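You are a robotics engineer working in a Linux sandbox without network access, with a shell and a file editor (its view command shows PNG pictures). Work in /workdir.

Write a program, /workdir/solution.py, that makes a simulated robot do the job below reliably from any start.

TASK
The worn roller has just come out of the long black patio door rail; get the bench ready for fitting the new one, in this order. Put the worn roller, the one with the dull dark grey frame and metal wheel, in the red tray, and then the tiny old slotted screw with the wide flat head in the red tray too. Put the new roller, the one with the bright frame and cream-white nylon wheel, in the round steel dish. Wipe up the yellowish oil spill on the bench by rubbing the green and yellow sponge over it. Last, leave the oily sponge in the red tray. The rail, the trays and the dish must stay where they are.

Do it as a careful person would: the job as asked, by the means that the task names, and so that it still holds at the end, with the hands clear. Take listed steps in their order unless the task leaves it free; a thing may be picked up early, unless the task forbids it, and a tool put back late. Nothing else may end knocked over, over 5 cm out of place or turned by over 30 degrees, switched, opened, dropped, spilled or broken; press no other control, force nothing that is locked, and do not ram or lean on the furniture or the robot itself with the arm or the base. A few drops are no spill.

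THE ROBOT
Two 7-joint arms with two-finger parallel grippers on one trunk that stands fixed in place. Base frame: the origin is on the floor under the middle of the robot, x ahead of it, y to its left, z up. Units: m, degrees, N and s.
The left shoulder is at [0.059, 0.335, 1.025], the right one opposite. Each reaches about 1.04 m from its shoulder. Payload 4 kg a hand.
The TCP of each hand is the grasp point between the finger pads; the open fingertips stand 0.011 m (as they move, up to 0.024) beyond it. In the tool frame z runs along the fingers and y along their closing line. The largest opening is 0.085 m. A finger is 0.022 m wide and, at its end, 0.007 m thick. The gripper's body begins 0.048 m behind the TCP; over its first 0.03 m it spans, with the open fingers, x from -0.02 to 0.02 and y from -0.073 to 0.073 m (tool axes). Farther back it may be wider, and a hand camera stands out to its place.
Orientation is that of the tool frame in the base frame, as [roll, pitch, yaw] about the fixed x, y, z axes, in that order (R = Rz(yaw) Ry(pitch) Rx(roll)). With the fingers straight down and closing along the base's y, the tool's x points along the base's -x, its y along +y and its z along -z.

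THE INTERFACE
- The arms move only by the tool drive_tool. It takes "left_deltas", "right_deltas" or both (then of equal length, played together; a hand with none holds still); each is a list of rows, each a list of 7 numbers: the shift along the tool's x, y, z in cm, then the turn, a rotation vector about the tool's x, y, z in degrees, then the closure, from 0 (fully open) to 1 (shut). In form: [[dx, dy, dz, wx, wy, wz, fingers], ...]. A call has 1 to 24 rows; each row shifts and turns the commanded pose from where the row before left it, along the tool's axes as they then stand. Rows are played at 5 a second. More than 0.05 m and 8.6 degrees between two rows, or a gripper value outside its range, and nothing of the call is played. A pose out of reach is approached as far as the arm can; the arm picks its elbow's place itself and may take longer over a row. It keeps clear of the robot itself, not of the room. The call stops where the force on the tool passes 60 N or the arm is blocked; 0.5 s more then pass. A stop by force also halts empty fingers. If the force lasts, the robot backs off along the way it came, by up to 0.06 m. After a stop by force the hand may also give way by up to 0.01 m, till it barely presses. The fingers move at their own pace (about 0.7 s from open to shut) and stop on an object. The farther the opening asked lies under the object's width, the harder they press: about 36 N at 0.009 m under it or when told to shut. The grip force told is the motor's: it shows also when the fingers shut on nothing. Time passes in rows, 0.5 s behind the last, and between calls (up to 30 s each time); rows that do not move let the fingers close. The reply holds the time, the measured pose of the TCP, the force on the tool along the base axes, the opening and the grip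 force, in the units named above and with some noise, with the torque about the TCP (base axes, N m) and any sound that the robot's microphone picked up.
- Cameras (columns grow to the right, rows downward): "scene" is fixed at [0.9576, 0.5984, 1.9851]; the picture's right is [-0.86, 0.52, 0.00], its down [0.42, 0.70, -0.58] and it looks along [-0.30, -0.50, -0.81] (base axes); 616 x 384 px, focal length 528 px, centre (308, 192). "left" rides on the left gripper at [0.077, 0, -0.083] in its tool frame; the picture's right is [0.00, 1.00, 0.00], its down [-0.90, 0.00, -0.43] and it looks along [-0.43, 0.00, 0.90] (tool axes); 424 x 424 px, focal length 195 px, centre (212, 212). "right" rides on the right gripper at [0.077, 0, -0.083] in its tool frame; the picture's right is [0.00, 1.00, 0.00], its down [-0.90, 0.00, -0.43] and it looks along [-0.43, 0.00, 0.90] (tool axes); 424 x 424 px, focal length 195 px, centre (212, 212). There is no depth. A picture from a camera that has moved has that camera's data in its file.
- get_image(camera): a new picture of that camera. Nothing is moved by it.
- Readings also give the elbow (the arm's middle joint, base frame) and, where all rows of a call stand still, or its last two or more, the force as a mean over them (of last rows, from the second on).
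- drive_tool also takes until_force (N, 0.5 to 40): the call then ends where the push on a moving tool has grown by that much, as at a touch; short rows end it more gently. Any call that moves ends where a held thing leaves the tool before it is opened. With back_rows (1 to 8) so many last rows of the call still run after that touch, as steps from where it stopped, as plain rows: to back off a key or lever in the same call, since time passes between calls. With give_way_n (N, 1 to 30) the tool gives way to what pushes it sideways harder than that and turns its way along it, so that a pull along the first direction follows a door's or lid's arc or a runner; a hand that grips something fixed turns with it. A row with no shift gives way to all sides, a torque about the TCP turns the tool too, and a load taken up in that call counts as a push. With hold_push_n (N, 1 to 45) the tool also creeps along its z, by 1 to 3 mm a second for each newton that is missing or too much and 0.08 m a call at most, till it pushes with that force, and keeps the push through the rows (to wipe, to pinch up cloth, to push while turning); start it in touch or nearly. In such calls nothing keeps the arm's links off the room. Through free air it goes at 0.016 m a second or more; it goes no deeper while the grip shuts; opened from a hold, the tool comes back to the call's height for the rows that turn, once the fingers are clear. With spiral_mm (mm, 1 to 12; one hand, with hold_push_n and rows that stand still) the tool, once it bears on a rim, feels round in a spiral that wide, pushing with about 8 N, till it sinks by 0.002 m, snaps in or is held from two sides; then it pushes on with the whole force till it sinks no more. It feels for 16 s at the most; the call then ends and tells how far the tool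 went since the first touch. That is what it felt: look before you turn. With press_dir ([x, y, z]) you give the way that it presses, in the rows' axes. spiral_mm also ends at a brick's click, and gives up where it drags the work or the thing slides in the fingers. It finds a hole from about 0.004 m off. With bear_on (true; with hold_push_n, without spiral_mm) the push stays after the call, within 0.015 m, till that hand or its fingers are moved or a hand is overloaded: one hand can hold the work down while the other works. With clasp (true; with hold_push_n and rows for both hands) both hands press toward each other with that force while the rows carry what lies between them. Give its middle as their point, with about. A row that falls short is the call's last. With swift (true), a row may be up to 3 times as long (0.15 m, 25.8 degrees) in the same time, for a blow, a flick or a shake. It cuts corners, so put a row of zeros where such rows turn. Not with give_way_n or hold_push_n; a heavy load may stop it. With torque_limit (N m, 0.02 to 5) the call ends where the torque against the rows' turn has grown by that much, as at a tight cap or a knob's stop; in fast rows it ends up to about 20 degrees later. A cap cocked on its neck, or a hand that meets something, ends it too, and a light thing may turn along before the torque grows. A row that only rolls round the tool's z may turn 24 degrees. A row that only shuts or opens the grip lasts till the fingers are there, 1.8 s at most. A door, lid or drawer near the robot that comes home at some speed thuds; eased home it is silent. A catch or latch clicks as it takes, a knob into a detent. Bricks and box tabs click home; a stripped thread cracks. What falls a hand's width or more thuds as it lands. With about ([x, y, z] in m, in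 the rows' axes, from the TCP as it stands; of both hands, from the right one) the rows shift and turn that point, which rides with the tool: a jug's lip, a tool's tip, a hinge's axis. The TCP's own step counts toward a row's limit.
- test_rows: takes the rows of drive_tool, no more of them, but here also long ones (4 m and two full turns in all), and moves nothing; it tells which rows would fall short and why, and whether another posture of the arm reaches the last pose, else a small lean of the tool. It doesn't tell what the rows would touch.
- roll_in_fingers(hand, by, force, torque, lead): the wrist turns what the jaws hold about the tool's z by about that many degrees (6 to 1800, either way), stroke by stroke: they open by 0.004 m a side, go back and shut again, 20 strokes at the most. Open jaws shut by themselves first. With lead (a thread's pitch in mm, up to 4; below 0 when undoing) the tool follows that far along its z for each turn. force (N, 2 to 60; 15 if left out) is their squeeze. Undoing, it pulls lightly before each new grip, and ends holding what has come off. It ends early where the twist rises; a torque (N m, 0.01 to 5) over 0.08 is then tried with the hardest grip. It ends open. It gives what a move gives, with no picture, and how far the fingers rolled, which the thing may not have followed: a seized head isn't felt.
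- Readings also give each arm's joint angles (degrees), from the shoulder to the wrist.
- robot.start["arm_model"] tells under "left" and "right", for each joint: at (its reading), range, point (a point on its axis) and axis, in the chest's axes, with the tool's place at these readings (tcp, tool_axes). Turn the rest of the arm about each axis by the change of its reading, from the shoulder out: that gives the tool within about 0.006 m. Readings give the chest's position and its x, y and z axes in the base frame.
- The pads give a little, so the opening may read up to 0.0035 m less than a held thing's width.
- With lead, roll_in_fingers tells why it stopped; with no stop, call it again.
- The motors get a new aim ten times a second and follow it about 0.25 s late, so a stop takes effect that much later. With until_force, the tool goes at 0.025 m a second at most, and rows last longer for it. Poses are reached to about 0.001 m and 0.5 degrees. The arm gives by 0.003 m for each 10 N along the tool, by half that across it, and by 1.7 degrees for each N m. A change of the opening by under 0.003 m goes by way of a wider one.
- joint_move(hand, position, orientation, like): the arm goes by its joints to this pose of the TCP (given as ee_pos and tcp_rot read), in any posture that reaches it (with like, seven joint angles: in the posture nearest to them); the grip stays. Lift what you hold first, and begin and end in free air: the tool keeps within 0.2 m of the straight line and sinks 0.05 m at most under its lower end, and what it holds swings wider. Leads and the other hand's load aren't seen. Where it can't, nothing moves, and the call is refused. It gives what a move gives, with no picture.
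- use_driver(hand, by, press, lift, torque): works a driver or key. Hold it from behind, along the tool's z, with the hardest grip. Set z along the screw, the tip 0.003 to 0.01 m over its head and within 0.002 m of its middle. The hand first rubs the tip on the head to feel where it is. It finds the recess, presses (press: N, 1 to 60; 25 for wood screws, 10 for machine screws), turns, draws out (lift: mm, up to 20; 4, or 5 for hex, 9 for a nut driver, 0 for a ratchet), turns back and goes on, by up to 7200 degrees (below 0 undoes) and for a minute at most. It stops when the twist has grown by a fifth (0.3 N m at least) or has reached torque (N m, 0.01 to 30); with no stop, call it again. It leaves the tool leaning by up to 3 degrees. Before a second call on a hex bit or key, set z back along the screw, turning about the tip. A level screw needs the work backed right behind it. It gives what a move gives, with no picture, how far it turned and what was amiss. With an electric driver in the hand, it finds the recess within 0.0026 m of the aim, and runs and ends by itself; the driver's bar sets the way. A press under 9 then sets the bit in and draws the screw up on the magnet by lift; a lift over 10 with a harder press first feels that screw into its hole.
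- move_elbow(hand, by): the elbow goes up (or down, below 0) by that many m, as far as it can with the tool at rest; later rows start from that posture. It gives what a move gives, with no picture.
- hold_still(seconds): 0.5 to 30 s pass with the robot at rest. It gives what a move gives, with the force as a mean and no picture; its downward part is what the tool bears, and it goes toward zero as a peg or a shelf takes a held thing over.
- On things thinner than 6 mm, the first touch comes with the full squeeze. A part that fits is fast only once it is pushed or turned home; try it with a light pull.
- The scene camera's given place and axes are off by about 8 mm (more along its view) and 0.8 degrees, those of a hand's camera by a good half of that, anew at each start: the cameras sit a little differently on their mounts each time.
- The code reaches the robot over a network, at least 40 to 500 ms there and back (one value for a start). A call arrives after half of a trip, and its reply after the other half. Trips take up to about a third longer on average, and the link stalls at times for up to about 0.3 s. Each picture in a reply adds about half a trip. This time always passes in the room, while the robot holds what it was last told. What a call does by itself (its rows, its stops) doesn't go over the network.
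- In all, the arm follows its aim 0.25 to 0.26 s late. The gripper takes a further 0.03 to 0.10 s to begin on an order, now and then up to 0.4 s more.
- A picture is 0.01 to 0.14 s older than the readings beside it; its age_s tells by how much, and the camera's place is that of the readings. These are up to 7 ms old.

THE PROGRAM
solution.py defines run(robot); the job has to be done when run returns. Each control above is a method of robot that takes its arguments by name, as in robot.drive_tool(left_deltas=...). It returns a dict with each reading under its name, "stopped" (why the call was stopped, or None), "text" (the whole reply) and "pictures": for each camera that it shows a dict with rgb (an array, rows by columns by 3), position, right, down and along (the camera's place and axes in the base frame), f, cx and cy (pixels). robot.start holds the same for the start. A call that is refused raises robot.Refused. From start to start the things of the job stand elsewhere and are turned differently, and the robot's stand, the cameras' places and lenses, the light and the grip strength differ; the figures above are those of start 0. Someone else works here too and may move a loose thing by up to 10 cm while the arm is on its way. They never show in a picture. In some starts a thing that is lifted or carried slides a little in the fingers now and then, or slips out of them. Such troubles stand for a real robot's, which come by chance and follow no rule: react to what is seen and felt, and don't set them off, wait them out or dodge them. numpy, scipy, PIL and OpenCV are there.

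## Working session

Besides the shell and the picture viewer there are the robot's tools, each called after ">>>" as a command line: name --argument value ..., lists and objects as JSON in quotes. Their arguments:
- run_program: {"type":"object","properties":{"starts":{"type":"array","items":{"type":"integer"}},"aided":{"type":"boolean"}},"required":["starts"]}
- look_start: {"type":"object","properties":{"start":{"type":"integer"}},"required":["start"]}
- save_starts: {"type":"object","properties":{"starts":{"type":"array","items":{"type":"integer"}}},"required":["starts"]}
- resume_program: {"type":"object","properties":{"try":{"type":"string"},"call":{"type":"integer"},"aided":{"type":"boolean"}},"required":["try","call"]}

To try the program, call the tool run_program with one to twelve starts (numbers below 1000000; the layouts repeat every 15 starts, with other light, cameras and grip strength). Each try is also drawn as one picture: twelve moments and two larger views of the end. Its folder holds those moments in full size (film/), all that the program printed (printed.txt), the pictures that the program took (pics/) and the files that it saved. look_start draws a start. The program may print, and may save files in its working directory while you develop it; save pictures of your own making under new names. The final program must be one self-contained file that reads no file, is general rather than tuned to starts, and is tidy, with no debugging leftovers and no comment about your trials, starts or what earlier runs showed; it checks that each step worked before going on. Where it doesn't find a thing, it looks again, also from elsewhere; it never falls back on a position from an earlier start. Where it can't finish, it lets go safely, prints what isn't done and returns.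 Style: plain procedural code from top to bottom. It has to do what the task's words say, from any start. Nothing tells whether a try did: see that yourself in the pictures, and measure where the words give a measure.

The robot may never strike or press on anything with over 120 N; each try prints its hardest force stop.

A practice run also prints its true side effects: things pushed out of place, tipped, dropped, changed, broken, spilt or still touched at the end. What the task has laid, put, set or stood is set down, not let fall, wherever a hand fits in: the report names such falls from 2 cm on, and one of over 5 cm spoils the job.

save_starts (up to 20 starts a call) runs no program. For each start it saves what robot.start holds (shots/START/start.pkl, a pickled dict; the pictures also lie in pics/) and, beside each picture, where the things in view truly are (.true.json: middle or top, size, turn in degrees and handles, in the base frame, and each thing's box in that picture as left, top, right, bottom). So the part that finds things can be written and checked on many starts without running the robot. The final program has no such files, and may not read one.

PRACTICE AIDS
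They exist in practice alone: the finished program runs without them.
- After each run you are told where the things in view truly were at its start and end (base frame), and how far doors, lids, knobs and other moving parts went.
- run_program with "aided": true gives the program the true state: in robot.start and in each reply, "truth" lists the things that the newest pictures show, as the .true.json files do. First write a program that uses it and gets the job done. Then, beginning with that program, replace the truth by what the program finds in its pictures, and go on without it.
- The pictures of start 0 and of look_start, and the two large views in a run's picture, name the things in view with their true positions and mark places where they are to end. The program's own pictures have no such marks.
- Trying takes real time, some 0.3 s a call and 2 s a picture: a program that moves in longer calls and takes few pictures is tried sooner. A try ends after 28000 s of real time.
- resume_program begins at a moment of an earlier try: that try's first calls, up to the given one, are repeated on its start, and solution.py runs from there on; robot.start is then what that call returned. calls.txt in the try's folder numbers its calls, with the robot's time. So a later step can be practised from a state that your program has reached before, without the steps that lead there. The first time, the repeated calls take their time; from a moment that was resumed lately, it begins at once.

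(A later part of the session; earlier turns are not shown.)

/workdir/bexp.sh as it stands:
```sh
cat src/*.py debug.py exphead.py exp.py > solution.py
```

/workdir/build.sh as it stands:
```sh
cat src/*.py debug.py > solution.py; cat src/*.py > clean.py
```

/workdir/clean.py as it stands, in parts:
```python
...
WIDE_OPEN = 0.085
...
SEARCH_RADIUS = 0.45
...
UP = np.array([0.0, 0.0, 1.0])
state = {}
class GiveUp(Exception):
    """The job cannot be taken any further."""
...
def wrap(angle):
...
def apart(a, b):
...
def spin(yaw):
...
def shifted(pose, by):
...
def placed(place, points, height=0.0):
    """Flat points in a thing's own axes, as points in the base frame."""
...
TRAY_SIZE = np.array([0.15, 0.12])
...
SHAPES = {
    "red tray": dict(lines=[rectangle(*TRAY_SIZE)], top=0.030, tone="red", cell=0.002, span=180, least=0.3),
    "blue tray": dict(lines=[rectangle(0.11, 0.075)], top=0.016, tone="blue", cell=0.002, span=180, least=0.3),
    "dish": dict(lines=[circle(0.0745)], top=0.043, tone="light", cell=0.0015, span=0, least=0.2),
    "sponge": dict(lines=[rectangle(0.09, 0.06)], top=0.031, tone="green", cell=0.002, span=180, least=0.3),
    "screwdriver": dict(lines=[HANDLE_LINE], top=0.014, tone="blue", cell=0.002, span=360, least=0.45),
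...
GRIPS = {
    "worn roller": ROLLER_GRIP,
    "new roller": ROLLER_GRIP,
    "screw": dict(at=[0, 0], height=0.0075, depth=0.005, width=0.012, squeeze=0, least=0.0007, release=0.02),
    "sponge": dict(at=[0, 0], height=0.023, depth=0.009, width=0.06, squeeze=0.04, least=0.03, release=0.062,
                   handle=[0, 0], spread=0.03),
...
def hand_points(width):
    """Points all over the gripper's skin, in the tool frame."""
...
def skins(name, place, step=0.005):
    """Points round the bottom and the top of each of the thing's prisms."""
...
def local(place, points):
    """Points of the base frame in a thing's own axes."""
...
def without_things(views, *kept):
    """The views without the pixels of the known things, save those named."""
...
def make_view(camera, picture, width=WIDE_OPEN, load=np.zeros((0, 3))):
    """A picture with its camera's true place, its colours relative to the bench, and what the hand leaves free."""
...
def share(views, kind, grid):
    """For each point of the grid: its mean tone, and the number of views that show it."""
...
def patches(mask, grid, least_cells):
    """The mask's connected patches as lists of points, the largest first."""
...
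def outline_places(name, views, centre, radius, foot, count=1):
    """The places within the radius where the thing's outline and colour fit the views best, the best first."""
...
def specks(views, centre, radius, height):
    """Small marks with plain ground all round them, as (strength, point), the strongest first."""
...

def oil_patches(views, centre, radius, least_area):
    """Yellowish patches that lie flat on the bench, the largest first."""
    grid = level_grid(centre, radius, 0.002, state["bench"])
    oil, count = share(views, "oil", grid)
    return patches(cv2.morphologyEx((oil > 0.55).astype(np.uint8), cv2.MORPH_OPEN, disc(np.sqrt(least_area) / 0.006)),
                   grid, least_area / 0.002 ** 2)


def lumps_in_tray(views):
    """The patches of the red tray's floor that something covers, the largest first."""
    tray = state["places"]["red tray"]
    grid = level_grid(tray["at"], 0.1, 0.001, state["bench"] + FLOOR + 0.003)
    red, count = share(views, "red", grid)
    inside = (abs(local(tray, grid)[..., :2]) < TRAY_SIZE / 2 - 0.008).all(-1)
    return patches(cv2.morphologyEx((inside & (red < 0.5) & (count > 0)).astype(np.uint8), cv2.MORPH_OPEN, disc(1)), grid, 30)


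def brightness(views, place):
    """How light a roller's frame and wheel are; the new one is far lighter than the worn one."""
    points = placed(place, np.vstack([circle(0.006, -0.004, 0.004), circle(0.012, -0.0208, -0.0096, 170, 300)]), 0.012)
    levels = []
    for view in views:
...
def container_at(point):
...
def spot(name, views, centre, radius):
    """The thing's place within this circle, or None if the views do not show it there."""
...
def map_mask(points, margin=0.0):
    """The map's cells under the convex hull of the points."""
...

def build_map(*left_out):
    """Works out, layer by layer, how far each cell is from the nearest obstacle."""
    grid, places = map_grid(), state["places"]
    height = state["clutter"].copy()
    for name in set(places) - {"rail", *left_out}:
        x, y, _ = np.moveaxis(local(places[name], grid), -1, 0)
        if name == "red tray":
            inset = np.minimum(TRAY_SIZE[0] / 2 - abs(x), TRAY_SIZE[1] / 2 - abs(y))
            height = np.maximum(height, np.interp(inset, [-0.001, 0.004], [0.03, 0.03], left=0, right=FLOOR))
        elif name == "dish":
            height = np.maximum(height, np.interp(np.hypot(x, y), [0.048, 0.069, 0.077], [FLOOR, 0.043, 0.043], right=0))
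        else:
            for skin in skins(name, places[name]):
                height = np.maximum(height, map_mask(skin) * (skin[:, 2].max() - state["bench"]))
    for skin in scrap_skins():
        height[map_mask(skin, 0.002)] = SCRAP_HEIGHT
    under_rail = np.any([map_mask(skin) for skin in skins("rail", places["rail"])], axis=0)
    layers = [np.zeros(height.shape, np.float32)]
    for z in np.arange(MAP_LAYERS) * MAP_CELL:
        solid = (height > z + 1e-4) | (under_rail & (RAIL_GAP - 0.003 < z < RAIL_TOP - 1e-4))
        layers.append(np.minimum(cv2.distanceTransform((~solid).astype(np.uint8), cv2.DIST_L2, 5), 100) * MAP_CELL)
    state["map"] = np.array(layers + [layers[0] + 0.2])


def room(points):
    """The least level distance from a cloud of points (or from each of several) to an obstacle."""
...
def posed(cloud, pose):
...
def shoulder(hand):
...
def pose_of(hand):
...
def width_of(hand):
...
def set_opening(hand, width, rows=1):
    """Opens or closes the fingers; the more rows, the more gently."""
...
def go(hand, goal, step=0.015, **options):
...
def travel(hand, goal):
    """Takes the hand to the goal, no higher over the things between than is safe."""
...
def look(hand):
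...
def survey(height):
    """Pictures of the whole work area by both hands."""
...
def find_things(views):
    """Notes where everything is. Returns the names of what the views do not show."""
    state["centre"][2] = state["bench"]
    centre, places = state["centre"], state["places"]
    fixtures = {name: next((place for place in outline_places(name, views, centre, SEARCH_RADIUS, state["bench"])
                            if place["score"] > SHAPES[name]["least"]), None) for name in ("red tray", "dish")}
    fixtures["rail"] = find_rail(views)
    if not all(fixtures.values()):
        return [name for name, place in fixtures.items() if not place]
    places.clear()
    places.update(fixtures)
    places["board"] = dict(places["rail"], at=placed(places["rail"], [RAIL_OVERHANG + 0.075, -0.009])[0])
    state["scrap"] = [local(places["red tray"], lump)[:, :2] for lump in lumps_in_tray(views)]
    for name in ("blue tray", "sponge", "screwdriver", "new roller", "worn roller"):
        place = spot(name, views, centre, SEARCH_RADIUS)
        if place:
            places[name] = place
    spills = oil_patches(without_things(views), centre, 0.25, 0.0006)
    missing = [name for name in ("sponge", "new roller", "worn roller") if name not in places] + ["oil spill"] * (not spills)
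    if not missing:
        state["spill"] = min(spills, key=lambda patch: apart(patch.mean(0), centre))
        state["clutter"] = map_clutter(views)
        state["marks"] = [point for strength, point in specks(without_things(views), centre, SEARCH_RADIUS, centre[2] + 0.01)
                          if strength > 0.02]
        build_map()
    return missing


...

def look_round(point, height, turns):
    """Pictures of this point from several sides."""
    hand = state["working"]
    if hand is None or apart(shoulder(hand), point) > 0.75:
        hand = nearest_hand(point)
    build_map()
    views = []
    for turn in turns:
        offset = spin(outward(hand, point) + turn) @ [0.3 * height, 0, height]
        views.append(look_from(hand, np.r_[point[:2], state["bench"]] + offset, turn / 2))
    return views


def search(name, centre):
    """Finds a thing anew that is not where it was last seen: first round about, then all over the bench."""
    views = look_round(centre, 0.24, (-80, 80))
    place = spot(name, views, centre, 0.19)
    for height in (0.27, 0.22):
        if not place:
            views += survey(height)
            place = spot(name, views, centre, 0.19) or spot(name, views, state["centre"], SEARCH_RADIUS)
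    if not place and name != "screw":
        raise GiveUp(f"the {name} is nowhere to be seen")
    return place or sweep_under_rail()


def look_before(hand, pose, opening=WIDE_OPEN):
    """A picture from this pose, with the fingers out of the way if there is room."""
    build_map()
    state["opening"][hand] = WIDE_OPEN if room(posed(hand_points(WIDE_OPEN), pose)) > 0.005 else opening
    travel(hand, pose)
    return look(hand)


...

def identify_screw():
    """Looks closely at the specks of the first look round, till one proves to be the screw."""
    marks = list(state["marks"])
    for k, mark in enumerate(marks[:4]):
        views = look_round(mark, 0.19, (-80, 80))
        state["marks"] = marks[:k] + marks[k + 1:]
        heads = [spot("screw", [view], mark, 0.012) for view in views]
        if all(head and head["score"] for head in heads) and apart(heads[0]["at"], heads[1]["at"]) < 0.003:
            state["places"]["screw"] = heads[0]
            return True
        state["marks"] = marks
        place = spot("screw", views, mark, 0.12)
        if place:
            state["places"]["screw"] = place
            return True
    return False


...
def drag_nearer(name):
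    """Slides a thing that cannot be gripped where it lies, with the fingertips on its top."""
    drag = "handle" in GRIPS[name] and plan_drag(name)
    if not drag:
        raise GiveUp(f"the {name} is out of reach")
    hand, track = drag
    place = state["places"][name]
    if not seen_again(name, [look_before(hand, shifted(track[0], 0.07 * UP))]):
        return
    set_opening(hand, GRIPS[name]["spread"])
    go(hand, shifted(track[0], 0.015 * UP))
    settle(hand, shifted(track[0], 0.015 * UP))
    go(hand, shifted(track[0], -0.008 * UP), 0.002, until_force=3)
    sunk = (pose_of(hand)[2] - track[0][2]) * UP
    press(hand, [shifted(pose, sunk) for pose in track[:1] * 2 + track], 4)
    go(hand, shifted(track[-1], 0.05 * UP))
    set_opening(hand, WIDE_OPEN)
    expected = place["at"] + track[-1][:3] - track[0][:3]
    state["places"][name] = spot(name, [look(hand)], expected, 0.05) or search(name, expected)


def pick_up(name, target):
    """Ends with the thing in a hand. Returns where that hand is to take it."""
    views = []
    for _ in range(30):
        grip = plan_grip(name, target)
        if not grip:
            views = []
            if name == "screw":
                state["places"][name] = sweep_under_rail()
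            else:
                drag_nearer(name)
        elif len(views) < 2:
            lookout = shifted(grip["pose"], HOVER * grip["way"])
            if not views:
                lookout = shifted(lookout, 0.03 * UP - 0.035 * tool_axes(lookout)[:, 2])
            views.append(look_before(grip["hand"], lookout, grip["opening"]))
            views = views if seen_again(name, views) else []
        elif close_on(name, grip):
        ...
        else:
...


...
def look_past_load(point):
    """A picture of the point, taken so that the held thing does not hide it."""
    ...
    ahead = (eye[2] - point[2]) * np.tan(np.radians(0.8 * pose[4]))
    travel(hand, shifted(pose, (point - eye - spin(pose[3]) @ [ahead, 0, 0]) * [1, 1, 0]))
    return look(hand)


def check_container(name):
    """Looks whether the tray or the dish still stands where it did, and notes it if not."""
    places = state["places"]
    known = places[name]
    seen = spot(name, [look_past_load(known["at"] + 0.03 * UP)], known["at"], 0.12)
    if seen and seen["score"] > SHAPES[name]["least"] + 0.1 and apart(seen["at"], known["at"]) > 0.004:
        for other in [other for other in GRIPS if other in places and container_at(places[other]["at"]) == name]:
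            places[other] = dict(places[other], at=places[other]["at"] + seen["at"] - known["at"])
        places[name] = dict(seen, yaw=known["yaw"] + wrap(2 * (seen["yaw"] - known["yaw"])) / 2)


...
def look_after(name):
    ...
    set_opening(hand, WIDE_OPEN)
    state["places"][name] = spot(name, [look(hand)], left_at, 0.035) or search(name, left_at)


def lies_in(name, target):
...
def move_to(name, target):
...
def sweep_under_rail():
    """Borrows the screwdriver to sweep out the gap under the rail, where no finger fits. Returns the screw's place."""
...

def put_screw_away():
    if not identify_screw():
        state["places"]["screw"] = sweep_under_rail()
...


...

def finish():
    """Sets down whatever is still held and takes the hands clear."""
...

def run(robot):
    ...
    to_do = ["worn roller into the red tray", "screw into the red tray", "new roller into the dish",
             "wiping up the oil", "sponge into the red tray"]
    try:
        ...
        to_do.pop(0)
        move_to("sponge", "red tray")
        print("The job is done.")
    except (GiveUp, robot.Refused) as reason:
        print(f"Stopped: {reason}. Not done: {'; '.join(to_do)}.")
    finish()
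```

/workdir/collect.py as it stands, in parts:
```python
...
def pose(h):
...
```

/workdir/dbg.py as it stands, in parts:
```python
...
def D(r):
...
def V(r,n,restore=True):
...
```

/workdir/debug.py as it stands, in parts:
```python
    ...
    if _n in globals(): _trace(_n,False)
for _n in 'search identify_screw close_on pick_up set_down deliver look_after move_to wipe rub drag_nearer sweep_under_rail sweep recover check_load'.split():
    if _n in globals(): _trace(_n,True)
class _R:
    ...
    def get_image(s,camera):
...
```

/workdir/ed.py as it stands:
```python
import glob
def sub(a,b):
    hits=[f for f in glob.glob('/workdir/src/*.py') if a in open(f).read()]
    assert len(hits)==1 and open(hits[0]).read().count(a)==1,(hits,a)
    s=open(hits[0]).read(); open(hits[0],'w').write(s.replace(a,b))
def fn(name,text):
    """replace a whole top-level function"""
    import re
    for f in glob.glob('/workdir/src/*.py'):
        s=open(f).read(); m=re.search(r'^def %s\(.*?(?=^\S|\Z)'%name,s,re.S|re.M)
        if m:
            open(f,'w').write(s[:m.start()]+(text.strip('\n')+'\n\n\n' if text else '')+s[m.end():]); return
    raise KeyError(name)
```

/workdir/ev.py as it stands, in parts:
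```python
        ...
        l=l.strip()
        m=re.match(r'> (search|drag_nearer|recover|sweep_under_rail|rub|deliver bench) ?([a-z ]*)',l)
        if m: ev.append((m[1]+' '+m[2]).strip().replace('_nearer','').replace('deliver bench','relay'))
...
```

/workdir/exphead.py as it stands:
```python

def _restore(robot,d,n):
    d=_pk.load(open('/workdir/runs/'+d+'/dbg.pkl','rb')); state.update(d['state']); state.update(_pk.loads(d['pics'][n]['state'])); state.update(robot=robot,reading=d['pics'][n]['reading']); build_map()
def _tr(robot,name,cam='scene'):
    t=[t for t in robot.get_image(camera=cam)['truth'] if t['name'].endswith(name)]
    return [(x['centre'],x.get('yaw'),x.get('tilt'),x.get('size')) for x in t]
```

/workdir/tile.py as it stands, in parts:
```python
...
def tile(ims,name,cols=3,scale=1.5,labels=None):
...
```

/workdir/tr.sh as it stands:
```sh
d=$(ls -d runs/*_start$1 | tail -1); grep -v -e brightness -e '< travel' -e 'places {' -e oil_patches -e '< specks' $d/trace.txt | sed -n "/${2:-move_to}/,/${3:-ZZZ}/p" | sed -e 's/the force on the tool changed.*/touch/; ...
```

```bash
cd /workdir && python - <<'E'
from ed import *
fn('check_container','''
def check_container(name):
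    """Makes sure where the tray or the dish stands before the held thing goes into it."""
    view = look_past_load(state["places"][name]["at"] + 0.03 * UP)
    known = state["places"][name]["at"]
    if not spot(name, [view], known, 0.008):
        seen = spot(name, look_round(known, 0.26, (-80, 0, 80)), known, 0.15)
        if seen:
            note_place(name, seen)
''')
sub("""    travel(hand, shifted(pose, (point - eye - spin(pose[3]) @ [ahead, 0, 0]) * [1, 1, 0]))
    return look(hand)
""","""    travel(hand, shifted(pose, (point - eye - spin(pose[3]) @ [ahead, 0, 0]) * [1, 1, 0]))
    return watchful_look(hand)
""")
sub('''def look_before(hand, pose, opening=WIDE_OPEN):
    """A picture from this pose, with the fingers out of the way if there is room."""
    build_map()
    state["opening"][hand] = WIDE_OPEN if room(posed(hand_points(WIDE_OPEN), pose)) > 0.005 else opening
    travel(hand, pose)
    return look(hand)
''','''def look_before(name, hand, pose, opening=WIDE_OPEN):
    """A picture of the thing from this pose, with the fingers out of the way if there is room."""
    build_map()
    state["opening"][hand] = WIDE_OPEN if room(posed(hand_points(WIDE_OPEN), pose)) > 0.005 else opening
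    travel(hand, pose)
    return watchful_look(hand, name)
''')
sub("[look_before(hand, shifted(track[0]","[look_before(name, hand, shifted(track[0]")
sub('look_before(grip["hand"], lookout','look_before(name, grip["hand"], lookout')
sub("spot(name, [look(hand)], left_at, 0.035)","spot(name, [watchful_look(hand, name)], left_at, 0.035)")
sub('''def look_round(point, height, turns):
    """Pictures of this point from several sides."""
    hand = state["working"]
    if hand is None or apart(shoulder(hand), point) > 0.75:
''','''def note_place(name, place):
    """Notes that the thing, with all that lies in it, has been moved to this place."""
    places = state["places"]
    known = places[name]
    if name == "red tray":
        place = dict(place, yaw=known["yaw"] + wrap(2 * (place["yaw"] - known["yaw"])) / 2)
    for other in [other for other in GRIPS if other in places and container_at(places[other]["at"]) == name]:
        *offset, height = local(known, places[other]["at"])
        places[other] = dict(places[other], at=placed(place, offset, height)[0],
                             yaw=places[other]["yaw"] + place["yaw"] - known["yaw"])
    places[name] = place
    clear_clutter(name, place)


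def watchful_look(hand, *left_out):
    """A picture, in which the things round about are checked too, as somebody may have moved one."""
    view = look(hand)
    for name in SHAPES:
        known = state["places"].get(name)
        if name in ("screw", *left_out) or not known or apart(known["at"], view["eye"]) > 0.3:
            continue
        sure = SHAPES[name]["least"] + 0.08
        seen = spot(name, [view], known["at"], 0.008)
        if not seen or seen["score"] < sure:
            seen = spot(name, [view], known["at"], 0.12)
        if seen and seen["score"] > sure and apart(seen["at"], known["at"]) > 0.005:
            note_place(name, seen)
    return view


def look_round(point, height, turns):
    """Pictures of this point from several sides."""
    hand = state["working"]
    if not state["held"] and (hand is None or apart(shoulder(hand), point) > 0.75):
''')
sub('''def build_map(*left_out):''','''def clear_clutter(name, place):
    """A thing that was moved during the first look round was taken for clutter at its new place."""
    state["clutter"][map_mask(skins(name, place)[0], SHAPES[name]["top"] / 2) & (state["clutter"] > 0.001)] = 0


def build_map(*left_out):''')
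sub("""    if not place and name != "screw":
        raise GiveUp(f"the {name} is nowhere to be seen")
    return place or sweep_under_rail()
""","""    if place:
        clear_clutter(name, place)
        return place
    if name == "screw":
        return sweep_under_rail()
    raise GiveUp(f"the {name} is nowhere to be seen")
""")
sub("""    red, count = share(views, "red", grid)
    inside = (abs(local(tray, grid)[..., :2]) < TRAY_SIZE / 2 - 0.008).all(-1)
    return patches(""","""    inside = (abs(local(tray, grid)[..., :2]) < TRAY_SIZE / 2 - 0.008).all(-1)

    def shows_tray(view):
        red, count = share([view], "red", grid)
        return red[inside].sum() >= 0.7 * count[inside].sum()

    red, count = share(filter(shows_tray, views), "red", grid)
    return patches(""")
sub("""        state["marks"] = [point for strength, point in specks(without_things(views), centre, SEARCH_RADIUS, centre[2] + 0.01)
                          if strength > 0.02]
""","""        state["marks"] = marks_on_bench(views)
""")
sub('''def oil_patches(''','''def marks_on_bench(views):
    """All specks that might be the screw, the likeliest first."""
    found = specks(without_things(views), state["centre"], SEARCH_RADIUS, state["bench"] + 0.01)
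    return [point for strength, point in found if strength > 0.02]


def oil_patches(''')
fn('identify_screw','''
def identify_screw(candidates):
    """Looks closely at these specks till one proves to be the screw. Returns its place, or None."""
    marks = state["marks"]
    for mark in candidates[:4]:
        views = look_round(mark, 0.19, (-80, 80))
        state["marks"] = [other for other in marks if other is not mark]
        heads = [spot("screw", [view], mark, 0.012) for view in views]
        if all(head and head["score"] for head in heads) and apart(heads[0]["at"], heads[1]["at"]) < 0.003:
            return heads[0]
        state["marks"] = marks
        moved = None if any(heads) else spot("screw", views, mark, 0.12)
        if moved:
            return moved
    return None
''')
fn('put_screw_away','''
def find_screw():
    place = identify_screw(state["marks"])
    if not place:
        fresh = [mark for mark in marks_on_bench(survey(0.22)) if all(apart(mark, old) > 0.015 for old in state["marks"])]
        state["marks"] = fresh + state["marks"]
        place = identify_screw(state["marks"])
    state["places"]["screw"] = place or sweep_under_rail()
''')
sub("""        put_screw_away()
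""","""        find_screw()
        move_to("screw", "red tray")
""")
sub("""        move_to("sponge", "red tray")
        print""","""        move_to("sponge", "red tray")
        to_do.pop(0)
        check_all()
        print""")
sub('"wiping up the oil", "sponge into the red tray"]','"wiping up the oil", "sponge into the red tray", "the last check"]')
sub('''def finish():''','''def check_all():
    """A last look into the tray and the dish; what has come out meanwhile goes back in."""
    for target, names in (("red tray", ("worn roller", "sponge")), ("dish", ("new roller",))):
        look_round(state["places"][target]["at"], 0.26, (0,))
        watchful_look(state["working"])
        for name in names:
            if not lies_in(name, target):
                move_to(name, target)


def finish():''')
E
sed -i "s/recover check_load'/recover check_load note_place check_container'/" debug.py; sed -i 's/(search|drag_nearer|/(search|note_place|identify_screw|drag_nearer|/' ev.py; sh build.sh; python -m pyflakes clean.py 2>/dev/null; python - <<'E'
from dbg import *
import clean,time
# offline: how often would watchful_look report a move in the runs so far?
for r in ['018_start1','018_start3','018_start4','022_start7','022_start10','022_start12','022_start13']:
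    out=[];t0=time.time()
    for p in D(r)['pics'][11:]:
        v=V(r,p['n']); clean.look=lambda h:v
        b={k:x['at'].copy() for k,x in state['places'].items()}
        clean.watchful_look('x')
        for k,x in state['places'].items():
            if apart(x['at'],b[k])>1e-6:
                t=[t['centre'] for t in p['truth'] if t['name'].split()[-1]==k.split()[-1] and (len(k.split())==1 or t['name'].split()[0]==k.split()[0])]
                out.append(f"v{p['n']} {k} {apart(x['at'],b[k])*1000:.0f} err {apart(x['at'],t[0])*1000 if t else -1:.0f}")
    print(r,out,round((time.time()-t0)/len(D(r)['pics'][11:]),1))
E
```

```text
018_start1 ['v19 red tray 7 err 5', 'v19 dish 6 err 5'] 0.2
018_start3 ['v11 red tray 12 err 11', 'v29 sponge 10 err 2'] 0.4
018_start4 ['v11 red tray 15 err 14', 'v25 dish 79 err 1', 'v26 dish 78 err 2', 'v27 sponge 5 err 6', 'v28 dish 78 err 1', 'v30 blue tray 7 err 5', 'v31 blue tray 7 err 5', 'v33 blue tray 11 err 11', 'v34 sponge 6 err 1'] 0.3
022_start7 ['v14 dish 7 err 6', 'v20 dish 6 err 6', 'v21 dish 7 err 6', 'v22 dish 8 err 5', 'v30 dish 12 err 8', 'v31 red tray 12 err 11', 'v40 blue tray 7 err 7', 'v45 blue tray 7 err 7'] 0.3
022_start10 ['v11 red tray 12 err 12', 'v18 dish 7 err 7', 'v20 blue tray 7 err 6', 'v21 sponge 5 err 4'] 0.4
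022_start12 ['v12 dish 7 err 5', 'v14 dish 10 err 5', 'v20 dish 13 err 6', 'v21 red tray 14 err 14', 'v27 dish 64 err 0', 'v33 dish 64 err 0', 'v41 sponge 10 err 3'] 0.3
022_start13 ['v16 red tray 11 err 12', 'v16 worn roller 1 err 2', 'v30 red tray 8 err 9', 'v30 worn roller 1 err 2', 'v30 screw 8 err 6', 'v31 blue tray 7 err 6', 'v31 sponge 5 err 2', 'v34 sponge 6 err 1'] 0.5
```

```bash
cd /workdir && python - <<'E'
from ed import *
sub("""        if seen and seen["score"] > sure and apart(seen["at"], known["at"]) > 0.005:
""","""        slant = apart(known["at"], view["eye"]) / (view["eye"][2] - state["bench"])
        if seen and seen["score"] > sure and apart(seen["at"], known["at"]) > 0.005 + 0.016 * slant:
""")
sub("if not spot(name, [view], known, 0.008):","if not spot(name, [view], known, 0.012):")
E
sh build.sh; cat > t5.py <<'E'
from dbg import *
import clean,time
for r in sys.argv[1:]:
    out=[];t0=time.time()
    for p in D(r)['pics'][11:]:
        v=V(r,p['n']); clean.look=lambda h:v
        b={k:x['at'].copy() for k,x in state['places'].items()}
        clean.watchful_look('x')
        for k,x in state['places'].items():
            if apart(x['at'],b[k])>1e-6:
                t=[t['centre'] for t in p['truth'] if t['name'].split()[-1]==k.split()[-1] and (len(k.split())==1 or t['name'].split()[0]==k.split()[0])]
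                out.append(f"v{p['n']} {k} {apart(x['at'],b[k])*1000:.0f} err {apart(x['at'],t[0])*1000 if t else -1:.0f}")
    print(r,out)
E
python t5.py 016_start14 018_start{1,2,3,4,5} 022_start{6,7,8,9,10,11,12,13}
```

```text
016_start14 ['v22 new roller 59 err 1', 'v42 sponge 12 err 1']
018_start1 []
018_start2 ['v39 sponge 14 err 3']
018_start3 ['v29 sponge 10 err 2']
018_start4 ['v25 dish 79 err 1', 'v26 dish 78 err 2', 'v28 dish 78 err 1']
018_start5 ['v29 sponge 8 err 2']
022_start6 []
022_start7 []
022_start8 ['v29 sponge 9 err 2']
022_start9 []
022_start10 []
022_start11 ['v39 sponge 11 err 1']
022_start12 ['v27 dish 64 err 0', 'v33 dish 64 err 0', 'v41 sponge 10 err 3']
022_start13 []
```

```bash
cd /workdir && cat > t6.py <<'E'
from dbg import *
ims=[];ns=[]
for r in sys.argv[1:]:
    out=[]
    for p in D(r)['pics'][11:]:
        V(r,p['n']); h=state['held']
        if not h or h['name']=='screw': continue
        name=h['name']; v=make_view(p['cam'],p,p['width']); pose=p['pose']; at=posed(h['foot'],pose); yaw=pose[3]+h['turn']
        t=[t for t in p['truth'] if t['name'].split()[-1]==name.split()[-1] and t['name'].split()[0]==name.split()[0]]
        f=outline_places(name,[v],at,0.025,at[2])
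        e=(np.array(t[0]['centre'])-at-SHAPES[name]['top']/2*UP)@spin(pose[3])*1000 if t else np.zeros(3)
        out.append(f"{name[:4]} p{pose[4]:.0f} true{e.round().astype(int)} seen{((f[0]['at']-at)@spin(pose[3])*1000)[:2].round().astype(int)} {wrap(2*(f[0]['yaw']-yaw))/2:.0f} s{f[0]['score']:.2f}" if f else name+' none')
        if r==sys.argv[1]: ims.append(p['rgb']); ns.append(p['n'])
    print(r,' | '.join(out))
tile(ims[:4],'o1',4,1,ns)
E
python t6.py 018_start{2,1,3,4,5} 022_start{7,8,10,11,12}
```

```text
018_start2 worn p0 true[0 0 1] seen[-1  0] -0 s0.23 | new  p-0 true[-2 -2  1] seen[ 0 -2] 0 s0.25 | spon p53 true[ 5  0 -3] seen[6 2] -0 s0.21 | spon p53 true[ 5  0 -2] seen[5 1] 0 s0.21
018_start1 worn p0 true[ 1 -1  1] seen[-1 -1] -0 s0.25 | new  p24 true[ 1 -2  0] seen[ 0 -2] -1 s0.32 | spon p0 true[ 3  1 -4] seen[8 2] -1 s0.25 | spon p0 true[ 2  0 -4] seen[8 1] -0 s0.23
018_start3 worn p4 true[0 0 1] seen[ 0 -1] -0 s0.26 | new  p0 true[ 0 -1  0] seen[ 0 -1] -0 s0.30 | spon p44 true[ 4  1 -3] seen[4 0] 1 s0.21 | spon p44 true[ 4  1 -2] seen[ 4 -2] 3 s0.20
018_start4 worn p-0 true[ 0 -1  1] seen[ 0 -2] -1 s0.24 | new  p-0 true[-1  0  1] seen[-1  0] -1 s0.18 | spon p32 true[ 2  1 -4] seen[ 2 -1] -0 s0.26 | spon p32 true[ 2  0 -3] seen[ 2 -2] 2 s0.25
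018_start5 worn p4 true[ 0 -1  1] seen[ 0 -1] -1 s0.28 | new  p28 true[0 1 0] seen[0 1] -1 s0.34 | spon p24 true[ 0 -2 -4] seen[ 2 -3] 0 s0.24 | spon p24 true[ 0 -2 -4] seen[ 1 -4] 0 s0.25
022_start7 worn p4 true[ 0 -1  0] seen[0 0] -1 s0.26 | new  p20 true[0 0 0] seen[0 0] -1 s0.27 | spon p40 true[ 2  0 -2] seen[2 3] -1 s0.21 | spon p40 true[ 1  0 -3] seen[ 2 -2] -0 s0.20
022_start8 worn p0 true[ 0 -1  0] seen[ 0 -1] -1 s0.24 | new  p28 true[1 0 0] seen[1 1] 1 s0.20 | spon p32 true[ 3  1 -4] seen[3 0] 1 s0.24 | spon p31 true[ 4  1 -4] seen[3 0] 1 s0.25
022_start10 worn p8 true[0 0 1] seen[0 2] -1 s0.27 | new  p28 true[ 0 -1  0] seen[-1  0] -1 s0.22 | spon p48 true[ 2  1 -3] seen[3 1] 0 s0.19 | spon p48 true[ 2  1 -2] seen[2 1] 1 s0.19
022_start11 worn p0 true[-1  1  0] seen[-1  0] -1 s0.23 | new  p8 true[-1  0  0] seen[-1  0] 1 s0.33 | spon p32 true[ 2 -1 -3] seen[2 1] -1 s0.24 | spon p32 true[ 2 -1 -3] seen[2 1] 1 s0.23
022_start12 worn p8 true[0 0 0] seen[0 0] -1 s0.30 | new  p40 true[0 1 0] seen[-1  0] 2 s0.25 | spon p40 true[ 4  1 -4] seen[ 4 -1] 1 s0.26 | spon p40 true[ 5  0 -4] seen[ 3 -1] 1 s0.24
```

View /workdir/v/o1.png

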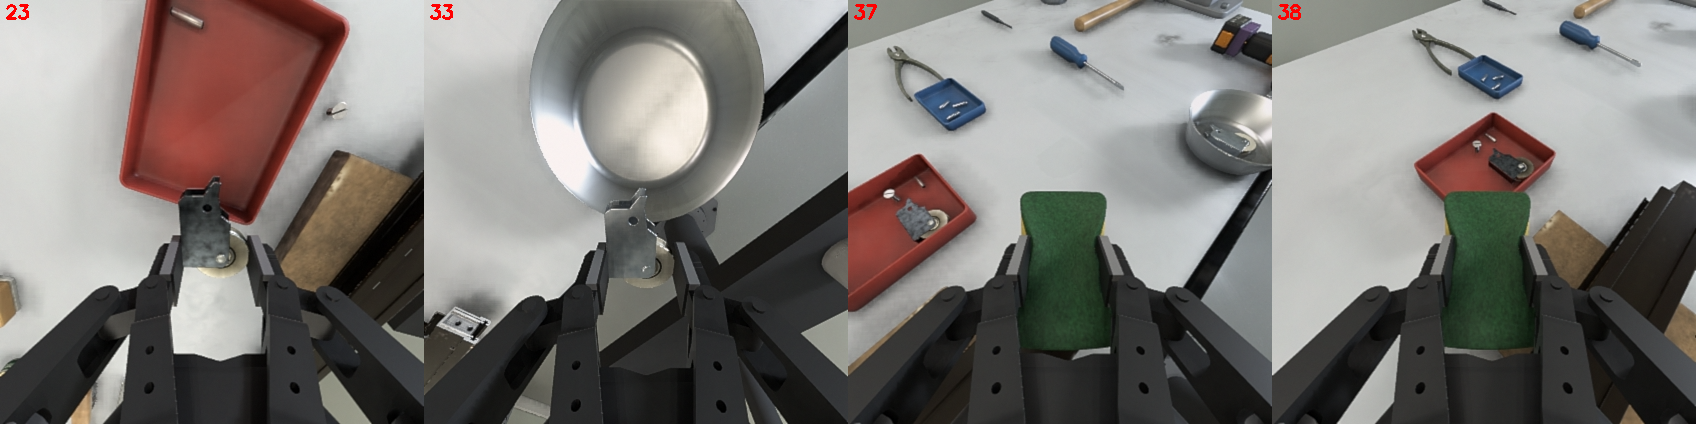

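```bash
cd /workdir && sh tr.sh 2 'move_to sponge' | cut -c1-120; cat > exp.py <<'E'

def _run(robot):
    _restore(robot,'018_start2',38)
    state['reading']=robot.start; h=state['held']['hand']
    def tr(s):
        print(s,[(t['centre']) for t in robot.get_image(camera=h)['truth'] if 'sponge' in t['name']],pose_of(h)[:3],width_of(h))
    tr('above')
    go(h,shifted(pose_of(h),-0.016*UP),0.002,until_force=3); tr('touch')
    state['held']=None
    for w in (0.052,0.062): set_opening(h,w,2); tr('open')
    for k in range(3): go(h,shifted(pose_of(h),0.008*UP),0.012); tr('up')
E
sh bexp.sh
```

```text
> move_to sponge red tray
 > deliver red tray
 #139 left 9 t 337.2 [0.6209, 0.2812, 0.9708] F [-0.7, -0.1, -0.2] w 0.0419 g 5.0 
 #140 pic v38 left
 < spot red tray [v38] [0.7301 0.171 0.8596] 0.12 => {at=[0.7301 0.17 0.8596] score=0.4346 yaw=89.99} 
 > set_down [ 0.7247 0.196 0.8999 360.0038 52.6 ]
 #141 left 7 t 340.6 [0.7224, 0.1959, 0.9469] F [-0.5, 0.8, -0.8] w 0.0418 g 5.3 
 #142 left 1 uf=6 t 341.5 [0.7259, 0.1958, 0.9448] F [0.3, 0.0, 0.2] w 0.0418 g 4.7 
 #143 left 7 uf=4 t 344.4 [0.7253, 0.1959, 0.9118] F [0.1, 0.3, -0.5] w 0.0418 g 5.2 
 #144 left 8 uf=3 t 346.7 [0.7255, 0.1954, 0.9028] F [-0.2, 0.3, 2.3] w 0.042 g 5.2  row 8 : touch
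 #145 left 5 t 349.0 [0.7258, 0.1947, 0.902] F [0.4, -0.6, -0.4] w 0.0629 g 0.6 
 #146 left 6 t 350.9 [0.7228, 0.1952, 0.9608] F [0.1, 0.0, -0.4] w 0.0629 g 1.0 
 < set_down => None (58.7s)
 < deliver => None (80.3s)
 > look_after sponge
 #147 left 3 t 352.5 [0.7229, 0.195, 0.961] F [0.5, 0.4, 0.6] w 0.0853 g 0.1 
 #148 pic v39 left
 < spot sponge [v39] [0.7309 0.1944 0.8665] 0.035 => {at=[0.7213 0.2053 0.8636] score=0.4302 yaw=179.6} 
 < look_after => None (10.2s)
< move_to => None (90.5s)
 #149 left 14 t 356.4 [0.3619, 0.4553, 1.1673] F [-0.9, 0.4, -0.7] w 0.0853 g 0.1 
```

```bash
cd /workdir; ls; cat build.sh; wc -l src/*
```

```text
bak
bexp.sh
build.sh
cal.py
clean.py
col.py
collect.py
dbg.py
debug.py
ed.py
ev.py
exp.py
exphead.py
mont.py
o1.py
o2.py
o3.py
ortho.py
pics
rect.py
runs
shots
solution.py
src
start0
t1.py
t2.py
t3.py
t4.py
t5.py
t6.py
tile.py
tr.sh
v
cat src/*.py debug.py > solution.py; cat src/*.py > clean.py
  220 src/1_head.py
  383 src/2_vision.py
   83 src/3_map.py
  173 src/4_motion.py
  181 src/5_plan.py
  203 src/6_look.py
  310 src/7_task.py
 1553 total
```

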